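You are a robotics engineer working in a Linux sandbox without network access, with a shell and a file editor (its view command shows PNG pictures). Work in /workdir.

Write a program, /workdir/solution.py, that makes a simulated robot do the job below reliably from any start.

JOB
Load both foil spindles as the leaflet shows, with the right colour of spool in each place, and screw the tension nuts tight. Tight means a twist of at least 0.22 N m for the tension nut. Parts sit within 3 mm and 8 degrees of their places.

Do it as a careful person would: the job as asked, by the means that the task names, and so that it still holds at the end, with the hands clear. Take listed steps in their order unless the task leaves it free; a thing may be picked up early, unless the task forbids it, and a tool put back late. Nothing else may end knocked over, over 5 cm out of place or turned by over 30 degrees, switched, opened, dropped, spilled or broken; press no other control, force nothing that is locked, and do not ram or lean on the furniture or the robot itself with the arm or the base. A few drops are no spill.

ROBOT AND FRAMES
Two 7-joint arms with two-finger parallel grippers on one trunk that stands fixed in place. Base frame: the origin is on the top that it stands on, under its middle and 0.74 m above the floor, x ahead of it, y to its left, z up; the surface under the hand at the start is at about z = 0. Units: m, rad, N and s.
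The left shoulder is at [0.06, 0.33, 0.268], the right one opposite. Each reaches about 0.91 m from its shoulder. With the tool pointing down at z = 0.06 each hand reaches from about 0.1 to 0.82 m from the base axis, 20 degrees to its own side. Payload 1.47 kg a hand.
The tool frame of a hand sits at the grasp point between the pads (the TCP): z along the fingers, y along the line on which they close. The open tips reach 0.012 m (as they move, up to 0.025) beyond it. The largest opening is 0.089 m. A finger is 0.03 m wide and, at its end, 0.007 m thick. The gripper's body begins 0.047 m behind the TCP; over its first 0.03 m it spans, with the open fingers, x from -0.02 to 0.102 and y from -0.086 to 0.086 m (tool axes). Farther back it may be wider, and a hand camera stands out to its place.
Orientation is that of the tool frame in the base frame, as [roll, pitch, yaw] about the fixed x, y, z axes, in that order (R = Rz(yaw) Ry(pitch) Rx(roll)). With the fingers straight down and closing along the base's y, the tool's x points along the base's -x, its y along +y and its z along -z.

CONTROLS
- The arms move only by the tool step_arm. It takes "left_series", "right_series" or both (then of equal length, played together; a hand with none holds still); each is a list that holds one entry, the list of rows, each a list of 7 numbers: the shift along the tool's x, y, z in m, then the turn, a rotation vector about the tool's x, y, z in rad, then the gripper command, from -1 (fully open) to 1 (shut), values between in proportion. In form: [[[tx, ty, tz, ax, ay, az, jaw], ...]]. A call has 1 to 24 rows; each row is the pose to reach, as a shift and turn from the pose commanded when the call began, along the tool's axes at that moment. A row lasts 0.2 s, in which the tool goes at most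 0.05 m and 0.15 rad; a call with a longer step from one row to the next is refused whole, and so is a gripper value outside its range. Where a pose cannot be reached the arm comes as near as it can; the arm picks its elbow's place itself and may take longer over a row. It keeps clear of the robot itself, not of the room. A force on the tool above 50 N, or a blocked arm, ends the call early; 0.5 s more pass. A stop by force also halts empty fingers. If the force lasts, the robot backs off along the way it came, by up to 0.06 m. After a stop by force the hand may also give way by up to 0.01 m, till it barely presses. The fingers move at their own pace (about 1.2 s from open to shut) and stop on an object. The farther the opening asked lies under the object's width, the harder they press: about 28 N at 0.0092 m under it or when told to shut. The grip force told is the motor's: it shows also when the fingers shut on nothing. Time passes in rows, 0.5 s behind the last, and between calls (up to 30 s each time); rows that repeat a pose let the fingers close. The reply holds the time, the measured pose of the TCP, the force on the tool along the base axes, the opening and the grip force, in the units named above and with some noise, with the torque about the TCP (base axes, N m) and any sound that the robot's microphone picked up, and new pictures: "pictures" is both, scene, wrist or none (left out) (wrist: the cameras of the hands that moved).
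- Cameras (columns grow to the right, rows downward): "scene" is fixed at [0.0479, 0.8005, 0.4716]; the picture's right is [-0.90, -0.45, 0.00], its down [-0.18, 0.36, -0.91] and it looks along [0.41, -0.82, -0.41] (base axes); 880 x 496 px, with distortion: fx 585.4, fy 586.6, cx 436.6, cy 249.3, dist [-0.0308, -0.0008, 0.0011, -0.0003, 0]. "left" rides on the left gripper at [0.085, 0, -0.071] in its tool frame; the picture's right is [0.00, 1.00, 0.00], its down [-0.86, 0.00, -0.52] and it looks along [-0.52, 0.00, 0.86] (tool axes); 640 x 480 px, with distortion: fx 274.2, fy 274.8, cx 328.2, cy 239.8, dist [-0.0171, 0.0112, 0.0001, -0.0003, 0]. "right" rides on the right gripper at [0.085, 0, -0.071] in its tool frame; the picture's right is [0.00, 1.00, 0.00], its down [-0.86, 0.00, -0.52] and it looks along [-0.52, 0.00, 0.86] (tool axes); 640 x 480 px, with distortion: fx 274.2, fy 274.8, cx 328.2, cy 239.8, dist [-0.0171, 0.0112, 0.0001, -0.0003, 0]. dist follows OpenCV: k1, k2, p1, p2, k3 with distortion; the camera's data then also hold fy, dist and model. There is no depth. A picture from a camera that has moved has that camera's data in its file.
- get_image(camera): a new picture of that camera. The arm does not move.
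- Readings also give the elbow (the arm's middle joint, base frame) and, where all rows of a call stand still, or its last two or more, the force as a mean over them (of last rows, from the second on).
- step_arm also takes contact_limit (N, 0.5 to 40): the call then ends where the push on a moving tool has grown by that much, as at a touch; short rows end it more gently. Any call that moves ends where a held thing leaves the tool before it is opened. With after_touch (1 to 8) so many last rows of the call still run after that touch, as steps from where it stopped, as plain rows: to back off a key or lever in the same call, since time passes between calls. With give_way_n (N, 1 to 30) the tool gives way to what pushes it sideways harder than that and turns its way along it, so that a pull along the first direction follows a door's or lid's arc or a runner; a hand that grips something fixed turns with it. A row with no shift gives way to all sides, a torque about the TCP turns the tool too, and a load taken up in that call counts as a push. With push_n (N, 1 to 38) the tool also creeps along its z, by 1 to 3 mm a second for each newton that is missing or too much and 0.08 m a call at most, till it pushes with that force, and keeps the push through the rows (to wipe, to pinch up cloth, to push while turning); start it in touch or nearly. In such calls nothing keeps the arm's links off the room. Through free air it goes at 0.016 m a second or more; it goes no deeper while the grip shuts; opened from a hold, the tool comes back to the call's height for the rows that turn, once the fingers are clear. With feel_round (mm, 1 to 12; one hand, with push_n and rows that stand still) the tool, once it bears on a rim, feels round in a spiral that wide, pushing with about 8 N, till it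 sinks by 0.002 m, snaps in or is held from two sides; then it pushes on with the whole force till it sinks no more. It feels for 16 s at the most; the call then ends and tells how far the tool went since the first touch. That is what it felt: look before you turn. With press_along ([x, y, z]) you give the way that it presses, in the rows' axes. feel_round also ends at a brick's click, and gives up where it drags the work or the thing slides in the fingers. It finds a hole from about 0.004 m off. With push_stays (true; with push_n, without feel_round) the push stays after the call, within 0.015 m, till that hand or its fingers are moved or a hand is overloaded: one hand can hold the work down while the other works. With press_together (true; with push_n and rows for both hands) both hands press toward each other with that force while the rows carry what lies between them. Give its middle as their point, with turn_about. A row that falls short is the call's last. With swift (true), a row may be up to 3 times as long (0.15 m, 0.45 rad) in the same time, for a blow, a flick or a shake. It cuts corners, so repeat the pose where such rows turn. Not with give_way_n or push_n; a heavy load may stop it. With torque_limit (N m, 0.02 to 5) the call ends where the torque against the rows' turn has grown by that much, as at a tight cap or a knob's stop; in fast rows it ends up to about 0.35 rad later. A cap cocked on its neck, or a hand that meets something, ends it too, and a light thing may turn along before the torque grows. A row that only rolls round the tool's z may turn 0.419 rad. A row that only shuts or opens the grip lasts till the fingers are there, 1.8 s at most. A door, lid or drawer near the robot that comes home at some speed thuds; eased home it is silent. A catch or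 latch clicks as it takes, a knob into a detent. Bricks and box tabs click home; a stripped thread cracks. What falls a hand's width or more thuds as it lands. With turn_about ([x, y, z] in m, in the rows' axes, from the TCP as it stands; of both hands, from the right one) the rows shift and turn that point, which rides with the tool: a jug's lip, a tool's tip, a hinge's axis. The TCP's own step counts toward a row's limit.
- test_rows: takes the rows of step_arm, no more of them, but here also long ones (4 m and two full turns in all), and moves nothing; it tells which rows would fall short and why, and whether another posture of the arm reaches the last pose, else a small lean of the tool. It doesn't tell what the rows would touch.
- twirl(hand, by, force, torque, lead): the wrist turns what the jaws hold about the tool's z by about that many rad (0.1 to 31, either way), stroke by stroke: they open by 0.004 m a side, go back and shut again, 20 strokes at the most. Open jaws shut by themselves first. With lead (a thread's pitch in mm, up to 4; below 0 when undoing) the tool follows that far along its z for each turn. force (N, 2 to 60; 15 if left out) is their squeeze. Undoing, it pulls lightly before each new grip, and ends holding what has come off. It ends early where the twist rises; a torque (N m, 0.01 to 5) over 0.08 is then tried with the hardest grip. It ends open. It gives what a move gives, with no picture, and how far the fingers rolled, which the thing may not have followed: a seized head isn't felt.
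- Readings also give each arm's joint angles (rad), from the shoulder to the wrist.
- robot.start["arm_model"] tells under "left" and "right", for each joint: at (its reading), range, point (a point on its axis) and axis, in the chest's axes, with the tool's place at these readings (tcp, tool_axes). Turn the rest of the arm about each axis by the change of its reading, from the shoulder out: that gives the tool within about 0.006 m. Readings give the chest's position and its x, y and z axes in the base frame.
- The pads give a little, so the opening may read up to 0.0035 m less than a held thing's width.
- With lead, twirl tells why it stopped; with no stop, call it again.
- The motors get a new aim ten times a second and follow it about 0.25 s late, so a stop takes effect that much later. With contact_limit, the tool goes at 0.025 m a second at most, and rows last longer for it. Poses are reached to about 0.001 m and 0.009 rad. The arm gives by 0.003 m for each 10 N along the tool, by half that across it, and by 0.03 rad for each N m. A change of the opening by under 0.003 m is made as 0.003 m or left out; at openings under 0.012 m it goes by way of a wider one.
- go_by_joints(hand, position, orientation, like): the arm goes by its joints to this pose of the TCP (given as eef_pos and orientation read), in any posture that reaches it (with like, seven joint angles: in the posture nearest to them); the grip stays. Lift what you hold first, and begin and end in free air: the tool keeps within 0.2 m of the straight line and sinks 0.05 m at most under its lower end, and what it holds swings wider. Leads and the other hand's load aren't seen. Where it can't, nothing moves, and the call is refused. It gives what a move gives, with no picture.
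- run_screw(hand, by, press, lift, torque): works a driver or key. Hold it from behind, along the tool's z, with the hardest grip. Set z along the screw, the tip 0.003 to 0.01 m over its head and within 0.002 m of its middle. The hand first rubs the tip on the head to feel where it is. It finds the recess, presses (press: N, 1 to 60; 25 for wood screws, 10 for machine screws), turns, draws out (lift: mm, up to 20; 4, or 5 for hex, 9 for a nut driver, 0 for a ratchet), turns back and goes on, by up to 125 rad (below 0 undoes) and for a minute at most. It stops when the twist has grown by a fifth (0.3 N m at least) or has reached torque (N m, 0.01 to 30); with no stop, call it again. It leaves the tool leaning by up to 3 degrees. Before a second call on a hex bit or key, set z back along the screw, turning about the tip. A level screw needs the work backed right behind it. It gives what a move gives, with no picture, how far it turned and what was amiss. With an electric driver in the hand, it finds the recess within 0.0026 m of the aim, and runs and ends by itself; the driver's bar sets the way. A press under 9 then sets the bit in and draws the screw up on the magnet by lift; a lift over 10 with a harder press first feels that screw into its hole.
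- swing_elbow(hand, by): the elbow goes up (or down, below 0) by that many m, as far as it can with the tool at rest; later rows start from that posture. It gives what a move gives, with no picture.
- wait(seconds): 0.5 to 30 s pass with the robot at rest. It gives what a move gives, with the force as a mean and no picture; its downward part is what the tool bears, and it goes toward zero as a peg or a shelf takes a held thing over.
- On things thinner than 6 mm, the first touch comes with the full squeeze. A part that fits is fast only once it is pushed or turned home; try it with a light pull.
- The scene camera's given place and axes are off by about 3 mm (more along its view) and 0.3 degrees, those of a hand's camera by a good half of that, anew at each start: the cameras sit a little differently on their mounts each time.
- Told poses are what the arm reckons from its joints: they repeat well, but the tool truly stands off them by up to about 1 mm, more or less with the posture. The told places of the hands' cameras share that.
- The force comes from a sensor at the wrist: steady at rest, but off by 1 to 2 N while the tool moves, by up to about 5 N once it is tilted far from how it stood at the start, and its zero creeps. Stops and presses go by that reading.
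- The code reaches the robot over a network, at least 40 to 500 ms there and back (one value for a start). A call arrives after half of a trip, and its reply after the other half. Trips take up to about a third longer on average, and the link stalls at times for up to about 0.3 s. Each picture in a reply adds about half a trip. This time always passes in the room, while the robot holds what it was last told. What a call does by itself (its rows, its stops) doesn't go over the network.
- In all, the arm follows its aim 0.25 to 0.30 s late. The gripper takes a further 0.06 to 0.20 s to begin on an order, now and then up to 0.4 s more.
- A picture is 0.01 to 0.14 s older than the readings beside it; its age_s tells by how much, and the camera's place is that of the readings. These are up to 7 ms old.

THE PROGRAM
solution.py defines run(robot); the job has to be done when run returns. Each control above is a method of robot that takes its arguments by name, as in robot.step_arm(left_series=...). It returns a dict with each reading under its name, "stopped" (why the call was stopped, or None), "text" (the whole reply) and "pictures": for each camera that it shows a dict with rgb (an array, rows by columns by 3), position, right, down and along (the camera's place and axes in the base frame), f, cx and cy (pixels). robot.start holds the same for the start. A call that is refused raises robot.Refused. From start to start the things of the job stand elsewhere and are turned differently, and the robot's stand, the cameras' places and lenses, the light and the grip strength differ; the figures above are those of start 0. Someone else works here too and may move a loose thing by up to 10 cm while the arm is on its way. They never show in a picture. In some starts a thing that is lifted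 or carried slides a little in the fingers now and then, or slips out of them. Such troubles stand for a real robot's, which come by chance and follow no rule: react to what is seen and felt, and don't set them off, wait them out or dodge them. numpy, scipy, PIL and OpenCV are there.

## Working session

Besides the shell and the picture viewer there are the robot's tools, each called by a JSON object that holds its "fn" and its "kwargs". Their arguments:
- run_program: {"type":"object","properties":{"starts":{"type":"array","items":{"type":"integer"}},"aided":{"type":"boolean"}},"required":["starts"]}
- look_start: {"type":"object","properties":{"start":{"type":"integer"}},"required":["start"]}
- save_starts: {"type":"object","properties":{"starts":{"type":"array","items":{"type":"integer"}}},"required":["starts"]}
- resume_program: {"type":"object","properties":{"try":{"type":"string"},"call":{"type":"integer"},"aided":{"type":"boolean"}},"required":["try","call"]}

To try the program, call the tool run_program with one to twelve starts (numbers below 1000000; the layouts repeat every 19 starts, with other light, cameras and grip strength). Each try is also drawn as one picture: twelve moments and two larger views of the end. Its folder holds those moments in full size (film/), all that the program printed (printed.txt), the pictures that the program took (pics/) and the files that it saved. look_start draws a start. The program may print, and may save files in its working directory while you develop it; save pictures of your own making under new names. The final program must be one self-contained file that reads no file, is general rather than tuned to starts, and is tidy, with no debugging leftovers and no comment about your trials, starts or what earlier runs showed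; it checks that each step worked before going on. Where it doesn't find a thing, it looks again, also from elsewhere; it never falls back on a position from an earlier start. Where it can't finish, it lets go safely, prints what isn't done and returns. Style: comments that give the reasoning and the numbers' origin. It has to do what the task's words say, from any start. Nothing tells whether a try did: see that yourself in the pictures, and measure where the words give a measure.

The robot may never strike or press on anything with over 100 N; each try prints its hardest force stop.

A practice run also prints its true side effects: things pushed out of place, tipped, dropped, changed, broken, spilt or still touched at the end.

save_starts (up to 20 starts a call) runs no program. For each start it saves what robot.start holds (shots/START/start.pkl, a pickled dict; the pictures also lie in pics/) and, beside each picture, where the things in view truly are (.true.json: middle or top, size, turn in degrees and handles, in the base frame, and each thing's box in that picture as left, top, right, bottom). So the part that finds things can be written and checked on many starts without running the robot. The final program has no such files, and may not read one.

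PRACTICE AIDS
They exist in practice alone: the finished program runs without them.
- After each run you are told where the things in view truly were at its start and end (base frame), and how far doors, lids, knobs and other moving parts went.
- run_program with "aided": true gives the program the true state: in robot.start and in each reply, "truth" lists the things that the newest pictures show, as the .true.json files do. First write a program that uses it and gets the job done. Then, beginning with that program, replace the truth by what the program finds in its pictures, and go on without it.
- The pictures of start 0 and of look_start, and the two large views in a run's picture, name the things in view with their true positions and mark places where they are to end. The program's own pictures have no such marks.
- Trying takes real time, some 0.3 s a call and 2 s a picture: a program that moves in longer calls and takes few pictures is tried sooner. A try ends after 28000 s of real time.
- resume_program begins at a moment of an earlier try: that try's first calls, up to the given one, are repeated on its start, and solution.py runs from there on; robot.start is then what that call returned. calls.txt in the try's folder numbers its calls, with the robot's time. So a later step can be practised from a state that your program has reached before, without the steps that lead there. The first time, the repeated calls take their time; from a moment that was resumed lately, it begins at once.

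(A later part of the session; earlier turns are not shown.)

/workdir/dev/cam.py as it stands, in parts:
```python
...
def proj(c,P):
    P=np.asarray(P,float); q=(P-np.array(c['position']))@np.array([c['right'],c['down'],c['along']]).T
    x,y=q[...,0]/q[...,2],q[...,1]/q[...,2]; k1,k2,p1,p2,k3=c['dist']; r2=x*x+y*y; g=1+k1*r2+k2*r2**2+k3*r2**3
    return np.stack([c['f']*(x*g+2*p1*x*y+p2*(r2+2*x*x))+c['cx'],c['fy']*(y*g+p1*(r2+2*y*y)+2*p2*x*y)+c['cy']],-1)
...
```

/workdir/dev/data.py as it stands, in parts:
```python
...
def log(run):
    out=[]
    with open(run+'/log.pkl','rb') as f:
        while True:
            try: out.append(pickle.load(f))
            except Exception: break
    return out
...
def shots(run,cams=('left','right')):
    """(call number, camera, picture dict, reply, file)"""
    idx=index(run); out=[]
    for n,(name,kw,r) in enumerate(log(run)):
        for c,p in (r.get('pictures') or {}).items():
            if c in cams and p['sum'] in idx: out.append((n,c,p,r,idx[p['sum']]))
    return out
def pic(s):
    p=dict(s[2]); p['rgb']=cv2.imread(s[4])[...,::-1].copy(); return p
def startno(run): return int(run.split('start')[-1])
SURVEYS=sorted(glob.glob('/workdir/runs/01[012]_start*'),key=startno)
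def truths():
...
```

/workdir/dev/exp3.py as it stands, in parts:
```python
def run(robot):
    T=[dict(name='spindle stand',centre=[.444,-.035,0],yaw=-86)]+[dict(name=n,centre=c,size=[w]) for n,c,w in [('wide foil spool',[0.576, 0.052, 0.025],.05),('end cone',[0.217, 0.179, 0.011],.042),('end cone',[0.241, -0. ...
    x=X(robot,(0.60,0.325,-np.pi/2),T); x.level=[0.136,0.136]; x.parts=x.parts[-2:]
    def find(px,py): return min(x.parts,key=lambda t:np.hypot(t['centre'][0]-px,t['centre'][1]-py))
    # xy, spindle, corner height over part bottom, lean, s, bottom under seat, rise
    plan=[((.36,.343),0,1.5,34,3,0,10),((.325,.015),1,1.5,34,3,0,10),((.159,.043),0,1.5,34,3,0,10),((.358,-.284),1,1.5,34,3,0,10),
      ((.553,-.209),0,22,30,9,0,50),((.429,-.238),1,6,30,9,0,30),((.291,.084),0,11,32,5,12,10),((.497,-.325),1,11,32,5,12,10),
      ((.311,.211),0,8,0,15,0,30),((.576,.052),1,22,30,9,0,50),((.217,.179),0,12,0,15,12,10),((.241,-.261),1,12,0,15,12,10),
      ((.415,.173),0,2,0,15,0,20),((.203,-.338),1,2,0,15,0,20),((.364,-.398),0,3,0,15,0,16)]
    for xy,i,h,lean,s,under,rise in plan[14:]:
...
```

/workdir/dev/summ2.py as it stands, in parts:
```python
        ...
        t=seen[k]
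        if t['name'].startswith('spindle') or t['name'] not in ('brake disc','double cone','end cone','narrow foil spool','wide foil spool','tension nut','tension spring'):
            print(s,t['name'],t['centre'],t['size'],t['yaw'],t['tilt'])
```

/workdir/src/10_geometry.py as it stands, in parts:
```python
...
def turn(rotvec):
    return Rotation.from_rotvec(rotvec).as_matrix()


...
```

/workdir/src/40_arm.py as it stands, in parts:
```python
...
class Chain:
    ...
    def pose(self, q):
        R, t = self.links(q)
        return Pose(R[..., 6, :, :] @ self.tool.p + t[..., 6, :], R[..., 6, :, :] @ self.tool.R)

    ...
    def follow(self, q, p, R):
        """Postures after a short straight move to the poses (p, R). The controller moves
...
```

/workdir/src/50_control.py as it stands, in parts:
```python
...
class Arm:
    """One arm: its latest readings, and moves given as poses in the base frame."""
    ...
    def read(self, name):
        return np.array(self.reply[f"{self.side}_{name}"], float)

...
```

```bash
cd /workdir && cat > dev/lib.py <<'EOF'
"""Loads the src pieces into one namespace."""
import glob,sys
for _f in sorted(glob.glob('/workdir/src/*.py')): exec(compile(open(_f).read(),_f,'exec'))
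np.set_printoptions(precision=4,suppress=True,linewidth=170)
class FakeRobot:
    class Refused(Exception): pass
    def __init__(s,start): s.start=start
EOF
cd dev && cat > t.py <<'EOF'
from lib import *
from data import *
L=log('/workdir/runs/012_start43'); arm=Arm(FakeRobot(L[0][2]),'left'); ch=arm.chain
q=np.array([[0.581,-0.813,0.012,2.26,0.005,1.691,2.059]]); P=ch.pose(q[0])
for k in range(1,43):
    q,ok=ch.follow(q,P.p[None],(P.R@turn([0,0,-ch.axes[6,2]*0.1*k]))[None])
    if k%21==0: print(q,ok)
print(ch.limits); print(ch.points, ch.axes)
for r in SURVEYS:
    s=log(r)[0][2]; print(startno(r)%19,s['left_eef_pos'],s['right_eef_pos'],s['left_orientation'],s['left_elbow'],s['right_elbow'])
EOF
python3 t.py
cat > t2.py <<'EOF'
from data import *
import cam
tiles=[]
for r in SURVEYS[:19]:
    S=shots(r); acc=[]
    X,Y=np.meshgrid(np.arange(0.95,-0.45,-0.004),np.arange(0.95,-0.95,-0.004),indexing='ij'); P=np.stack([X,Y,0*X],-1)
    for s in S:
        c=pic(s); m=cam.proj(c,P).astype(np.float32); front=(P-np.array(c['position']))@np.array(c['along'])>0.05
        im=c['rgb'].astype(np.float32)
        mask=np.ones((480,640),np.uint8); cv2.fillPoly(mask,[np.array([(0,430),(70,380),(170,275),(220,275),(235,340),(180,425),(470,425),(415,340),(430,275),(480,275),(580,380),(640,430),(640,480),(0,480)])],0)
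        w=cv2.remap(mask,m[...,0],m[...,1],cv2.INTER_NEAREST)*front
        o=cv2.remap(im,m[...,0],m[...,1],cv2.INTER_LINEAR)
        near=(w>0)&(np.hypot(X-0.25,Y)<0.3); o*=np.array([140,125,100])/np.median(o[near],0)
        o[w==0]=np.nan; acc.append(o)
    acc=np.array(acc); d=np.abs(np.log(acc+5)-np.log(np.array([145,130,105]))); e=np.log(acc+5)-np.log(np.array([145,130,105])); d=np.abs(e-e.mean(-1,keepdims=True)).sum(-1)*3+np.abs(e.mean(-1))
    d=np.nan_to_num(d,nan=99); k=d.argmin(0); o=np.nan_to_num(np.take_along_axis(acc,k[None,...,None],0)[0]).clip(0,255).astype(np.uint8)[...,::-1].copy()
    cv2.putText(o,str(startno(r)%19),(3,20),0,0.7,(0,0,255),2); tiles.append(o)
tiles.append(tiles[0]*0)
cv2.imwrite('a.png',np.vstack([np.hstack(tiles[i:i+4]) for i in range(0,20,4)]))
EOF
python3 t2.py 2>/dev/null
```

```text
[[ 1.2731 -0.9003 -0.3389  2.2457 -0.2732  1.7591  0.3739]] [ True]
[[ 1.9913 -1.1923 -0.5321  2.1919 -0.5571  2.0233 -1.2184]] [ True]
[[-2.9743 -1.9446 -2.9743  0.0276 -2.9743 -1.5781 -2.9743]
 [ 2.9743  1.9795  2.9743  3.0791  2.9743  3.0267  2.9743]]
[[ 0.0598  0.33    0.2679]
 [ 0.0598  0.33    0.2679]
 [ 0.0598  0.33    0.5609]
 [ 0.1123  0.33    0.5609]
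 [ 0.0347  0.3301  0.9033]
 [ 0.0347  0.3301  0.9033]
 [-0.0414  0.33    1.0004]] [[ 0.  0. -1.]
 [-0.  1. -0.]
 [-0.  0. -1.]
 [-0.  1. -0.]
 [ 0. -0. -1.]
 [-0.  1. -0.]
 [ 0. -0. -1.]]
1 [0.4626, 0.4547, 0.2837] [0.3888, -0.0435, 0.3316] [-3.141, 0.0, 3.142] [0.0781, 0.2711, 0.559] [0.0651, -0.3221, 0.566]
2 [0.424, 0.185, 0.2907] [0.3541, -0.1674, 0.3365] [-3.14, 0.0, -3.14] [0.038, 0.3661, 0.5628] [0.0278, -0.439, 0.543]
3 [0.4567, 0.0762, 0.277] [0.4108, -0.275, 0.3245] [-3.142, 0.0, -3.141] [0.0979, 0.3051, 0.5619] [0.0841, -0.5311, 0.4861]
4 [0.3874, 0.0568, 0.2848] [0.3771, -0.2686, 0.3451] [-3.138, 0.002, -3.142] [0.0579, 0.327, 0.5661] [0.0399, -0.5119, 0.503]
5 [0.3952, 0.4965, 0.3563] [0.4625, 0.0161, 0.3357] [3.14, 0.002, -3.139] [0.028, 0.2829, 0.56] [0.1451, -0.2669, 0.546]
6 [0.3854, 0.0701, 0.3199] [0.3521, -0.3005, 0.3235] [3.14, 0.0, -3.14] [0.053, 0.3371, 0.5658] [0.012, -0.5369, 0.4759]
7 [0.4935, 0.0434, 0.3556] [0.3821, -0.2612, 0.3565] [3.141, 0.002, -3.14] [0.1478, 0.2879, 0.5489] [0.047, -0.504, 0.5091]
8 [0.3849, 0.0726, 0.3199] [0.39, -0.2486, 0.2891] [-3.14, 0.0, -3.14] [0.051, 0.3391, 0.5652] [0.0501, -0.505, 0.5089]
9 [0.3915, 0.2472, 0.2895] [0.4344, -0.1613, 0.2456] [-3.142, 0.0, -3.14] [-0.0101, 0.3918, 0.5509] [0.0929, -0.4091, 0.553]
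10 [0.3707, 0.1257, 0.3291] [0.3536, -0.1679, 0.3231] [3.141, 0.0, 3.141] [0.0238, 0.3751, 0.5599] [0.025, -0.439, 0.5432]
11 [0.3809, 0.2637, 0.3064] [0.4594, -0.054, 0.276] [3.142, 0.002, -3.14] [0.0431, 0.5181, 0.4989] [0.1101, -0.2959, 0.56]
12 [0.3486, 0.1795, 0.3372] [0.4859, -0.0903, 0.2815] [3.141, 0.004, -3.138] [0.0249, 0.4538, 0.5362] [0.1159, -0.3009, 0.5589]
13 [0.3824, 0.0833, 0.328] [0.4019, -0.2289, 0.3001] [3.142, 0.0, -3.142] [0.0468, 0.347, 0.5651] [0.0621, -0.4859, 0.521]
14 [0.3842, 0.2573, 0.3515] [0.3854, -0.0708, 0.3324] [-3.141, 0.0, 3.141] [0.0719, 0.5239, 0.4941] [0.0499, -0.3361, 0.5649]
15 [0.4962, 0.0644, 0.3469] [0.3787, -0.2659, 0.3544] [3.141, 0.001, -3.14] [0.1379, 0.2932, 0.553] [0.0428, -0.5091, 0.5052]
16 [0.4095, 0.215, 0.3127] [0.3736, -0.1145, 0.3033] [-3.142, 0.0, -3.142] [0.017, 0.381, 0.558] [0.04, -0.3809, 0.561]
17 [0.4398, 0.1441, 0.2694] [0.3988, -0.2862, 0.3334] [3.142, 0.0, 3.141] [0.0649, 0.341, 0.565] [0.0798, -0.5442, 0.4738]
18 [0.4188, 0.4653, 0.3066] [0.4998, 0.0206, 0.2935] [-3.141, 0.0, 3.141] [0.0318, 0.2829, 0.561] [0.1759, -0.2589, 0.5329]
0 [0.4257, 0.1819, 0.3019] [0.438, -0.1506, 0.273] [3.141, 0.0, -3.14] [0.0399, 0.3639, 0.563] [0.0929, -0.3999, 0.5559]
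1 [0.3816, 0.2626, 0.3557] [0.3859, -0.0695, 0.3097] [3.141, 0.0, -3.14] [0.0132, 0.4631, 0.53] [0.051, -0.335, 0.566]
3 [0.455, 0.0842, 0.2598] [0.4161, -0.2017, 0.2621] [-3.142, 0.0, 3.142] [0.0959, 0.3071, 0.5631] [0.078, -0.4598, 0.535]
5 [0.3285, 0.4806, 0.2865] [0.3852, 0.0687, 0.3189] [3.141, 0.0, 3.14] [-0.028, 0.245, 0.5402] [0.119, -0.2651, 0.5522]
6 [0.4613, 0.0388, 0.2261] [0.373, -0.273, 0.3406] [-3.141, 0.0, -3.142] [0.126, 0.288, 0.555] [0.0361, -0.5157, 0.499]
10 [0.4225, 0.1891, 0.2951] [0.4222, -0.1895, 0.3049] [3.141, 0.0, -3.141] [0.0671, 0.4258, 0.5499] [0.0579, -0.412, 0.554]
11 [0.5022, 0.3895, 0.3009] [0.522, -0.0944, 0.2733] [3.141, 0.0, -3.141] [0.1069, 0.228, 0.544] [0.15, -0.301, 0.5501]
16 [0.3485, 0.1781, 0.3293] [0.3729, -0.1187, 0.3026] [-3.141, -0.002, 3.142] [0.006, 0.43, 0.5431] [0.04, -0.3862, 0.56]
```

View /workdir/dev/a.png

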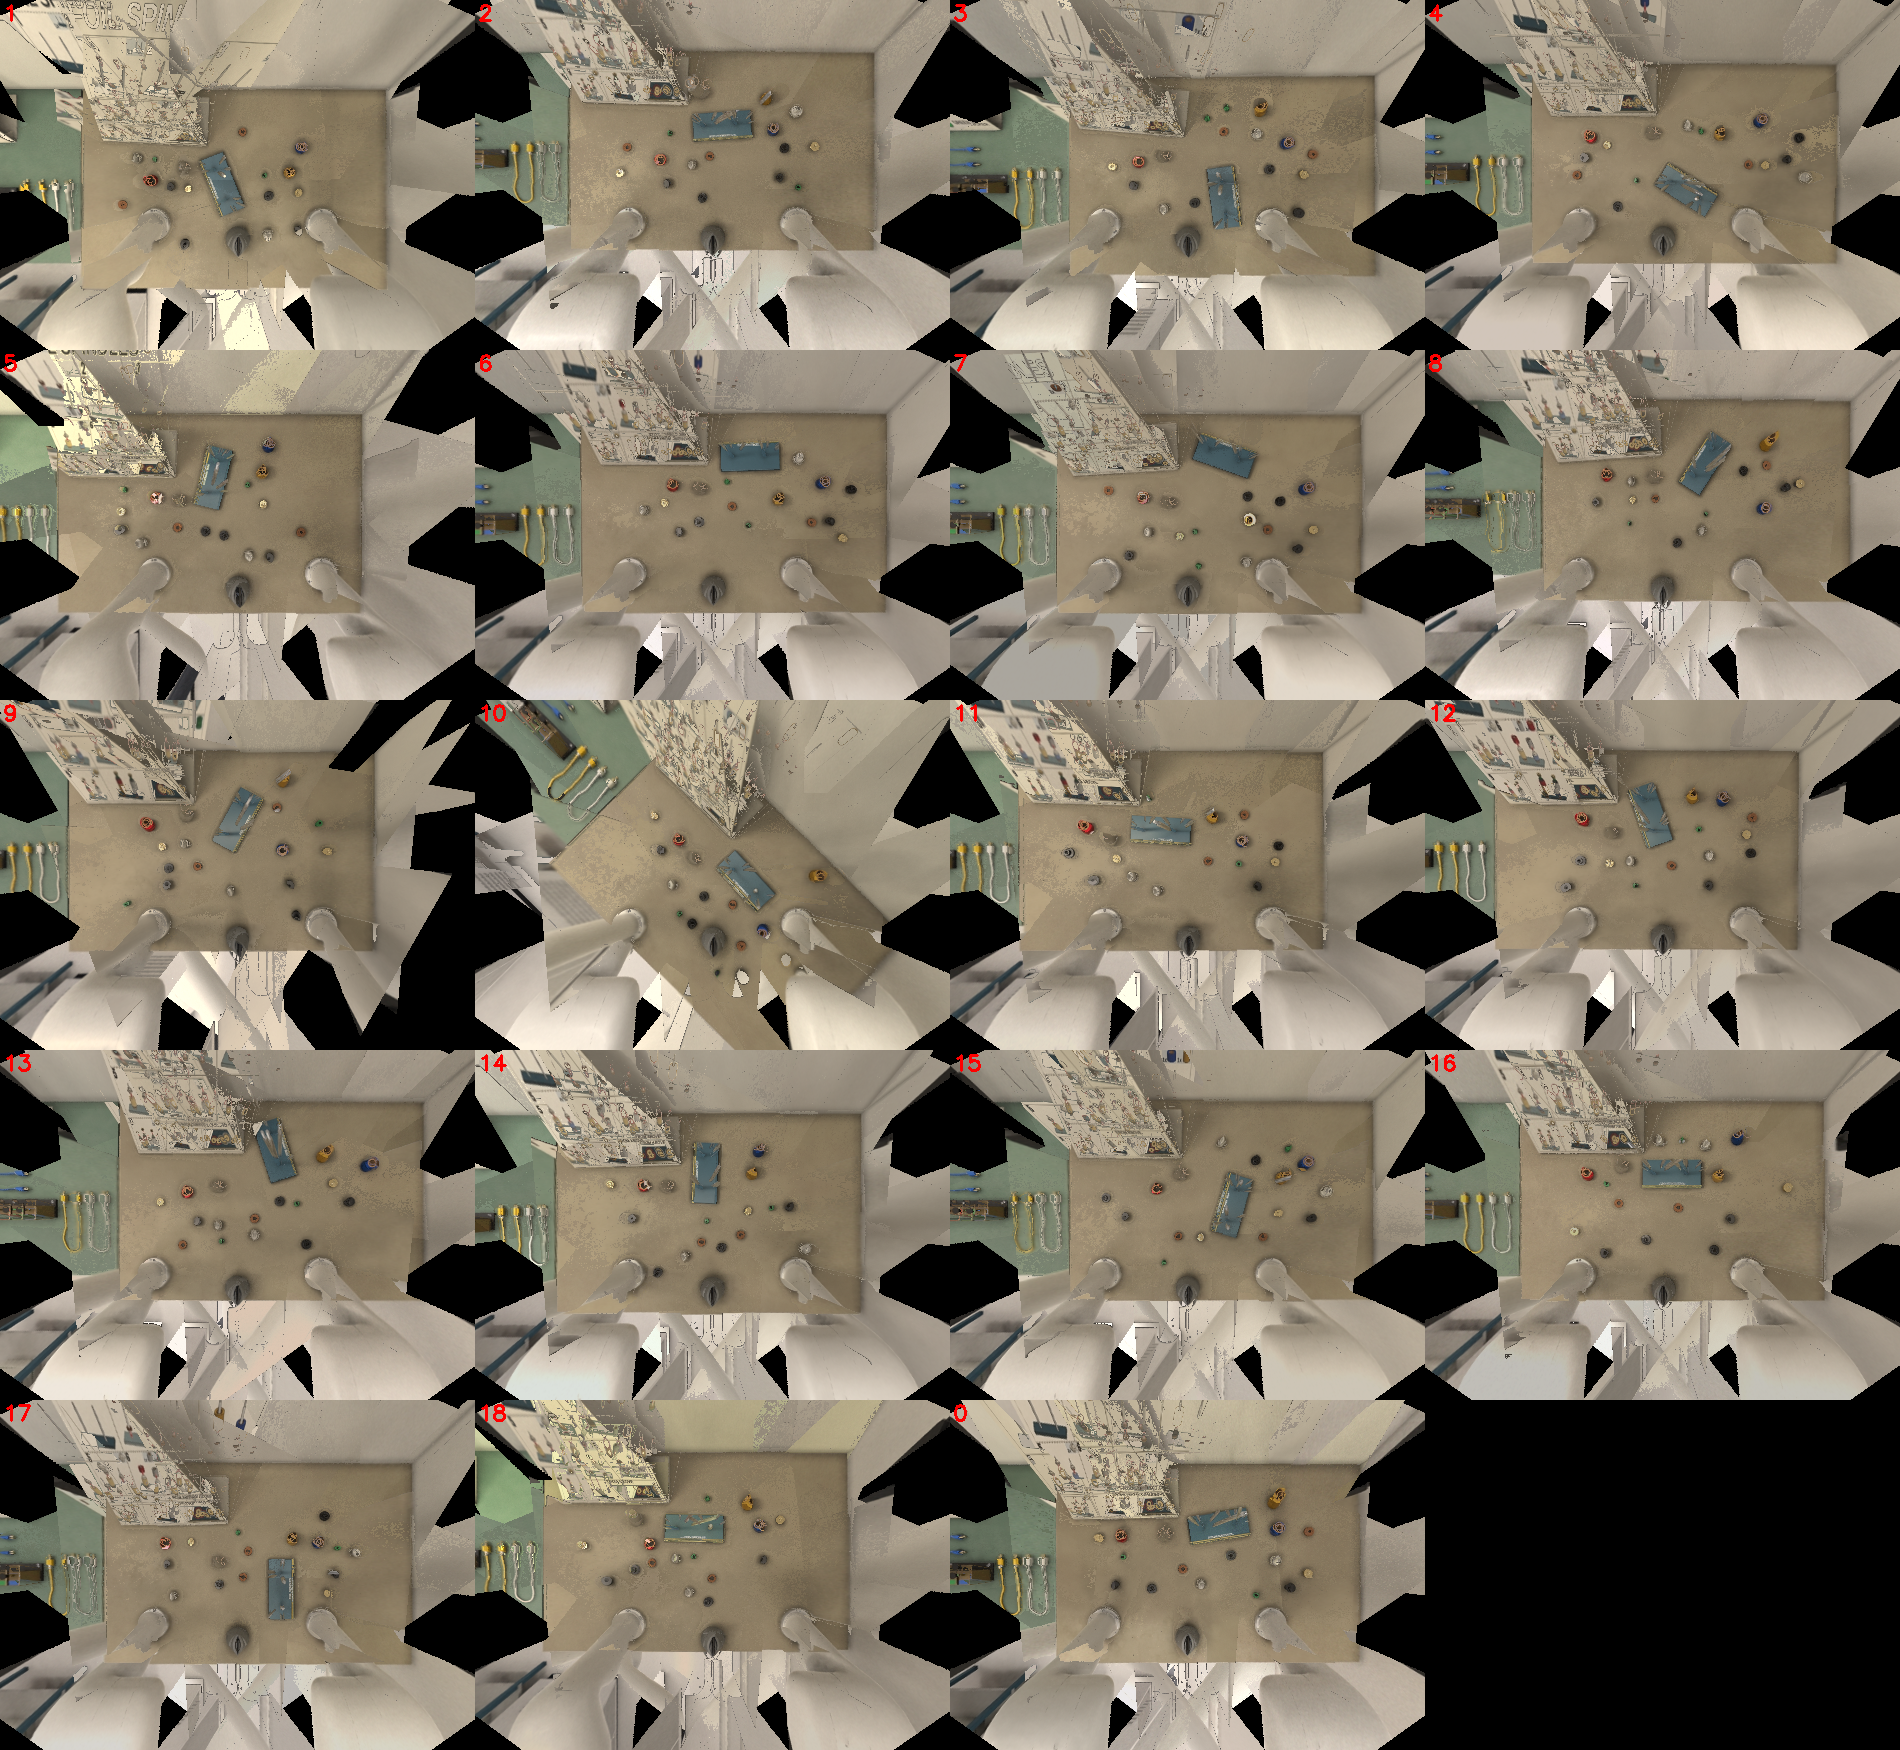

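```bash
cd /workdir/dev && cat > t3.py <<'EOF'
from data import *
import cam, matplotlib; matplotlib.use('Agg'); import matplotlib.pyplot as plt
T=truths(); rows=[]
mask=np.ones((480,640),np.uint8); cv2.fillPoly(mask,[np.array([(0,430),(70,380),(170,275),(220,275),(235,340),(180,425),(470,425),(415,340),(430,275),(480,275),(580,380),(640,430),(640,480),(0,480)])],0)
def samp(c,P):
    P=np.asarray(P).reshape(-1,3); m=np.round(cam.proj(c,P)).astype(int); ok=(m[:,0]>=0)&(m[:,0]<640)&(m[:,1]>=0)&(m[:,1]<480)&((P-np.array(c['position']))@np.array(c['along'])>0.05); m=m[ok]; m=m[mask[m[:,1],m[:,0]]>0]
    return c['rgb'][m[:,1],m[:,0]].astype(float)
def feat(v): l=np.log(v+4); return np.array([l.mean(),l[0]-l[1],l[1]-l[2]])
a=np.linspace(0,6.28,40); ring=np.c_[np.cos(a),np.sin(a),0*a]
spec={'brake disc':(13,10),'end cone':(17,10),'double cone':(17,22),'wide foil spool':(20,50),'narrow foil spool':(20,30),'tension spring':(9.5,20),'tension nut':(11,16)}
for r in SURVEYS:
    line=[]
    for s in shots(r):
        c=pic(s); g=np.mgrid[0.1:0.45:0.01,-0.3:0.3:0.01].reshape(2,-1).T; tab=feat(np.median(samp(c,np.c_[g,0*g[:,0]]),0)); line.append('%s %.1f %.2f %.2f'%(s[1][0],*tab))
        for t in T[startno(r)%19]:
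            if t['name'] not in spec: continue
            rr,z=spec[t['name']]; n=t['name']
            if t['tilt']>90 and n=='end cone': z=22; n='cone down'
            p=np.array(t['centre'])*[1,1,0]; v=samp(c,p+ring*rr*1e-3+[0,0,z*1e-3]); w=samp(c,p+ring*0.05)
            if len(v)<40 or len(w)<30: continue
            loc=feat(np.median(w,0))
            if np.abs(loc-tab)[1:].max()>0.08: continue
            rows.append((n,feat(np.median(v,0))-loc))
    if startno(r)<29: print(startno(r),' | '.join(line))
fig,ax=plt.subplots(1,2,figsize=(16,8))
for n in sorted({r[0] for r in rows}):
    F=np.array([r[1] for r in rows if r[0]==n]); ax[0].plot(F[:,1],F[:,2],'.',label=n); ax[1].plot(F[:,2],F[:,0],'.')
ax[0].legend(); ax[0].set_xlabel('r-g'); ax[0].set_ylabel('g-b'); ax[1].set_xlabel('g-b'); ax[1].set_ylabel('L'); ax[0].grid(); ax[1].grid(); plt.tight_layout(); plt.savefig('a.png',dpi=80)
EOF
python3 t3.py
```

```text
Traceback (most recent call last):
  File "/workdir/dev/t3.py", line 2, in <module>
    import cam, matplotlib; matplotlib.use('Agg'); import matplotlib.pyplot as plt
    ^^^^^^^^^^^^^^^^^^^^^^
ModuleNotFoundError: No module named 'matplotlib'
```

View /workdir/dev/a.png

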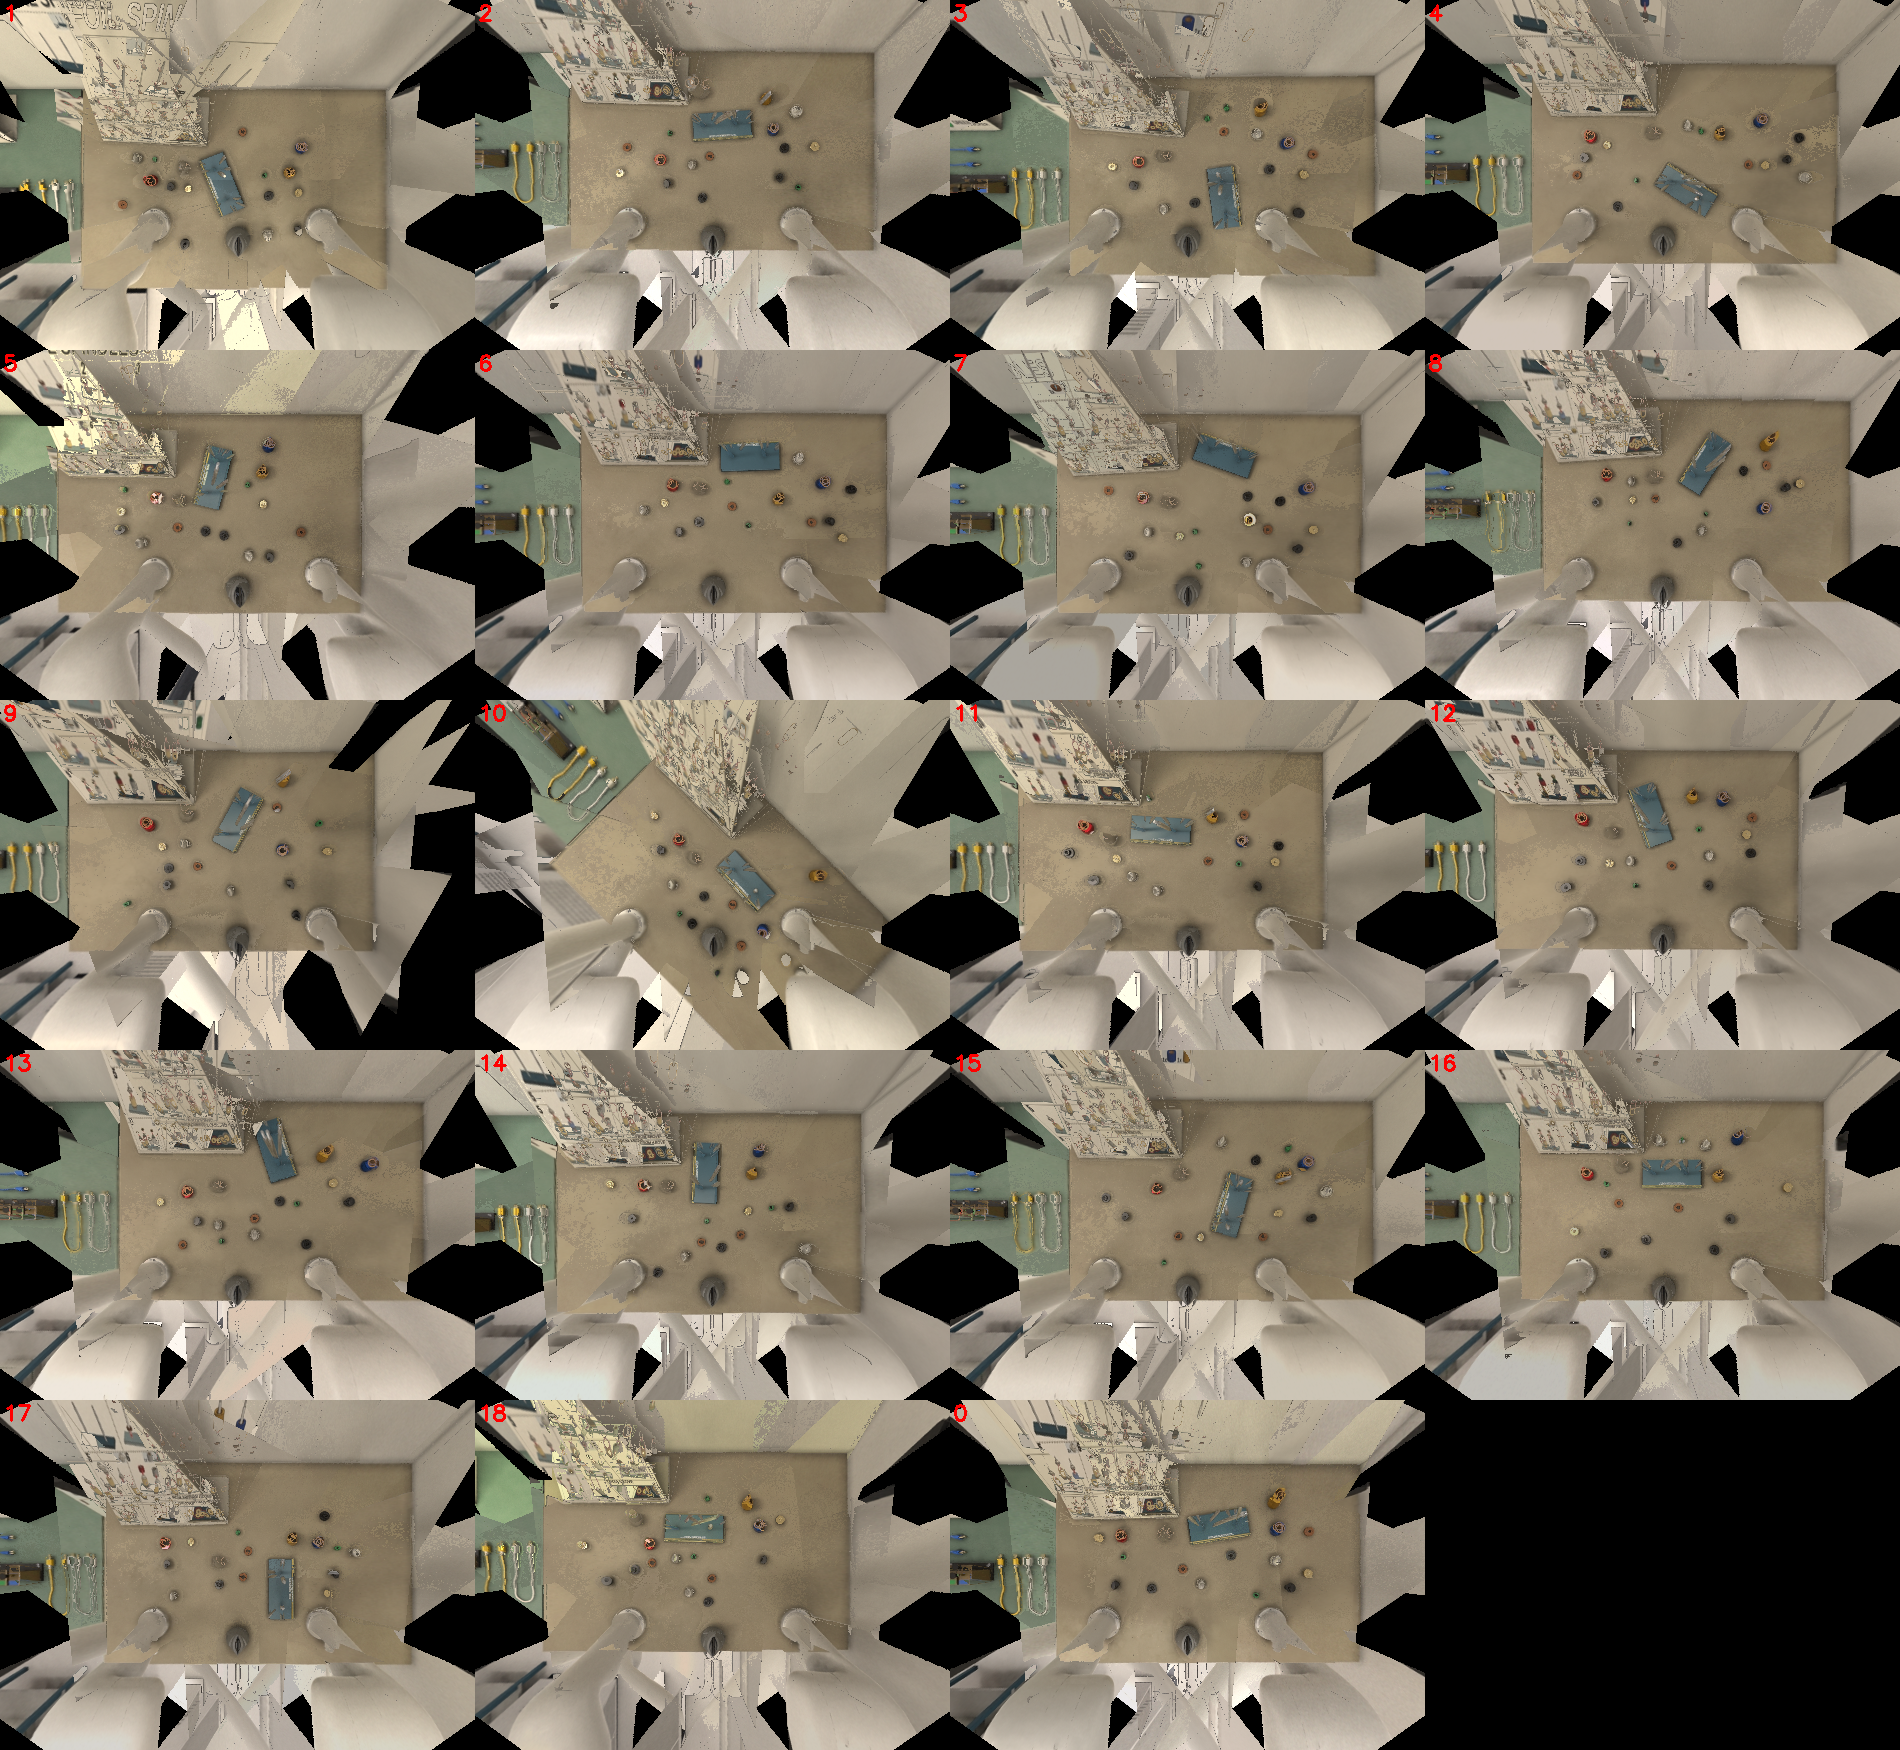

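```bash
cd /workdir/dev && cat > plot.py <<'EOF'
import cv2,numpy as np
COL=[(0,0,200),(0,150,0),(200,0,0),(0,160,220),(180,0,180),(160,160,0),(0,0,0),(120,120,120),(0,80,140),(255,120,120),(80,220,80),(120,120,255)]
def scatter(groups,size=560,step=0.2):
    A=np.concatenate(list(groups.values())); lo=A.min(0)-0.05; hi=A.max(0)+0.05; im=np.full((size,size,3),255,np.uint8)
    f=lambda p:(int((p[0]-lo[0])/(hi[0]-lo[0])*size),int((hi[1]-p[1])/(hi[1]-lo[1])*size))
    for v in np.arange(-30,30)*step:
        cv2.line(im,f((v,lo[1])),f((v,hi[1])),(220,220,220)); cv2.line(im,f((lo[0],v)),f((hi[0],v)),(220,220,220))
        cv2.putText(im,'%.1f'%v,(f((v,0))[0],size-3),0,0.3,(0,0,0)); cv2.putText(im,'%.1f'%v,(0,f((0,v))[1]),0,0.3,(0,0,0))
    for i,(n,P) in enumerate(groups.items()):
        cv2.putText(im,n,(30,12+12*i),0,0.4,COL[i%12])
        for p in P: cv2.circle(im,f(p),2,COL[i%12],-1)
    return im
EOF
sed -i 's/^import cam, matplotlib.*/import cam, plot/; /^fig,ax/,$d' t3.py && cat >> t3.py <<'EOF'
G={n:np.array([r[1] for r in rows if r[0]==n]) for n in sorted({r[0] for r in rows})}
cv2.imwrite('a.png',np.hstack([plot.scatter({n:F[:,1:] for n,F in G.items()},700),plot.scatter({n:F[:,[2,0]] for n,F in G.items()},700)]))
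EOF
rm a.png; python3 t3.py
```

```text
20 r 4.9 0.06 0.09 | l 4.7 0.01 0.10 | l 4.8 0.02 0.08 | l 4.8 0.02 0.04 | l 4.8 0.02 0.08 | r 4.7 0.07 0.09 | r 4.8 0.07 0.07 | r 4.8 0.07 0.08
21 r 5.1 0.13 0.21 | l 5.0 0.06 0.17 | l 5.0 0.05 0.16 | l 4.8 0.06 0.16 | l 4.7 0.06 0.18 | r 4.9 0.13 0.20 | r 4.8 0.14 0.22 | r 5.1 0.13 0.19
22 r 5.0 0.07 0.14 | l 4.9 0.10 0.18 | l 4.9 0.10 0.18 | l 4.9 0.10 0.17 | l 4.7 0.12 0.17 | r 4.9 0.08 0.14 | r 4.8 0.08 0.13 | r 4.9 0.08 0.15
23 r 5.1 0.03 0.14 | l 5.0 0.06 0.15 | l 5.0 0.06 0.17 | l 5.1 0.06 0.15 | l 4.9 0.07 0.18 | r 5.0 0.04 0.15 | r 4.9 0.04 0.14 | r 5.0 0.04 0.14
24 r 4.6 0.06 0.15 | l 4.7 0.09 0.09 | l 5.0 0.07 0.15 | l 5.0 0.06 0.14 | l 5.0 0.06 0.16 | r 4.6 0.06 0.15 | r 4.6 0.06 0.16 | r 4.6 0.05 0.15
25 r 4.9 0.10 0.22 | l 4.9 0.06 0.21 | l 4.9 0.06 0.21 | l 4.9 0.06 0.19 | l 4.8 0.07 0.21 | r 4.9 0.10 0.23 | r 4.8 0.11 0.22 | r 4.9 0.11 0.22
26 r 5.1 0.07 0.13 | l 5.2 0.09 0.16 | l 5.2 0.09 0.18 | l 5.3 0.09 0.17 | l 5.0 0.09 0.18 | r 5.0 0.08 0.15 | r 5.0 0.06 0.16 | r 5.0 0.07 0.15
27 r 4.9 0.10 0.23 | l 5.0 0.06 0.21 | l 5.0 0.06 0.21 | l 4.8 0.07 0.22 | l 4.8 0.07 0.23 | r 5.0 0.10 0.24 | r 4.8 0.10 0.24 | r 5.0 0.10 0.22
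28 r 5.0 -0.01 0.05 | l 5.0 0.04 0.13 | l 5.0 0.04 0.12 | l 4.9 0.04 0.13 | l 4.8 0.04 0.13 | r 5.1 0.00 0.03 | r 5.0 -0.01 0.05 | r 4.9 -0.01 0.04
```

View /workdir/dev/a.png

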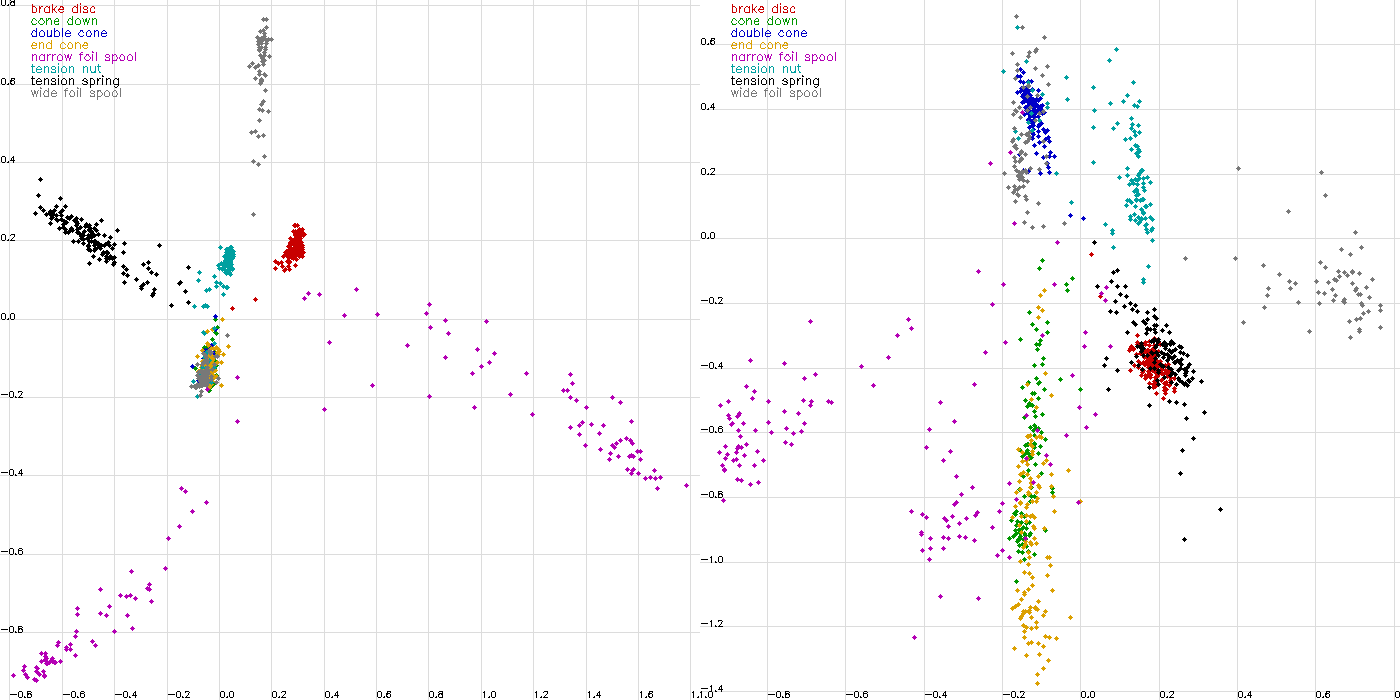

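```bash
cd /workdir/dev && cat > t4.py <<'EOF'
from data import *
import cam
from scipy.spatial.transform import Rotation as Rot
# mean darkness picture of the fingers in a common ideal camera (told mount), and one sample with data-sheet edges
acc=[]; 
f=274.; U,V=np.meshgrid(np.arange(-320,320,1/2.5),np.arange(20,240,1/2.5))
for r in SURVEYS:
    for side in ('left','right'):
        S=shots(r,(side,)); ims=[]
        for s in S:
            c=pic(s); R=np.array([c['right'],c['down'],c['along']]); P=np.array(c['position'])+np.stack([U/f,V/f,1+0*U],-1)@R
            m=cam.proj(c,P).astype(np.float32); ims.append(cv2.remap(c['rgb'],m[...,0],m[...,1],cv2.INTER_CUBIC))
        acc.append(np.mean(ims,0))
        if r==SURVEYS[0] or r==SURVEYS[5]:
            T=Rot.from_euler('xyz',S[0][3][side+'_orientation']).as_matrix(); c=S[0][2]; print((np.array(c['position'])-S[0][3][side+'_eef_pos'])@T,(np.array([c['right'],c['down'],c['along']])@T).round(4).tolist())
out=[]
for im in (np.median(acc,0),acc[2]):
    im=(255*(im/255)**0.6).astype(np.uint8)[...,::-1].copy()
    R=np.array([[0,1,0],[-0.857,0,-0.5155],[-0.5155,0,0.857]])
    for sd in (-1,1):
        for p in [(15,44.5,12),(15,51.5,12),(-15,44.5,12),(-15,44.5,-25),(15,44.5,-25)]:
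            q=R@(np.array(p)*[1,sd,1]-[85,0,-71]); cv2.circle(im,(int((q[0]/q[2]*f+320)*2.5),int((q[1]/q[2]*f-20)*2.5)),2,(0,0,255),-1)
    out.append(im)
cv2.imwrite('a.png',np.vstack(out))
EOF
rm a.png; python3 t4.py
```

```text
[ 0.08700036 -0.00090694 -0.07149948] [[-0.0008, 1.0, -0.001], [-0.8558, -0.0012, -0.5173], [-0.5173, 0.0004, 0.8558]]
[ 0.08635832  0.00025064 -0.07087255] [[0.0, 1.0, -0.0002], [-0.8567, -0.0, -0.5159], [-0.5159, 0.0001, 0.8567]]
[ 0.08460356 -0.00205138 -0.07150336] [[0.0004, 1.0, -0.0008], [-0.8547, -0.0, -0.5191], [-0.5191, 0.0009, 0.8547]]
[ 0.08535807 -0.00117868 -0.07126907] [[-0.0003, 1.0, 0.0003], [-0.8552, -0.0002, -0.5182], [-0.5182, -0.0004, 0.8552]]
```

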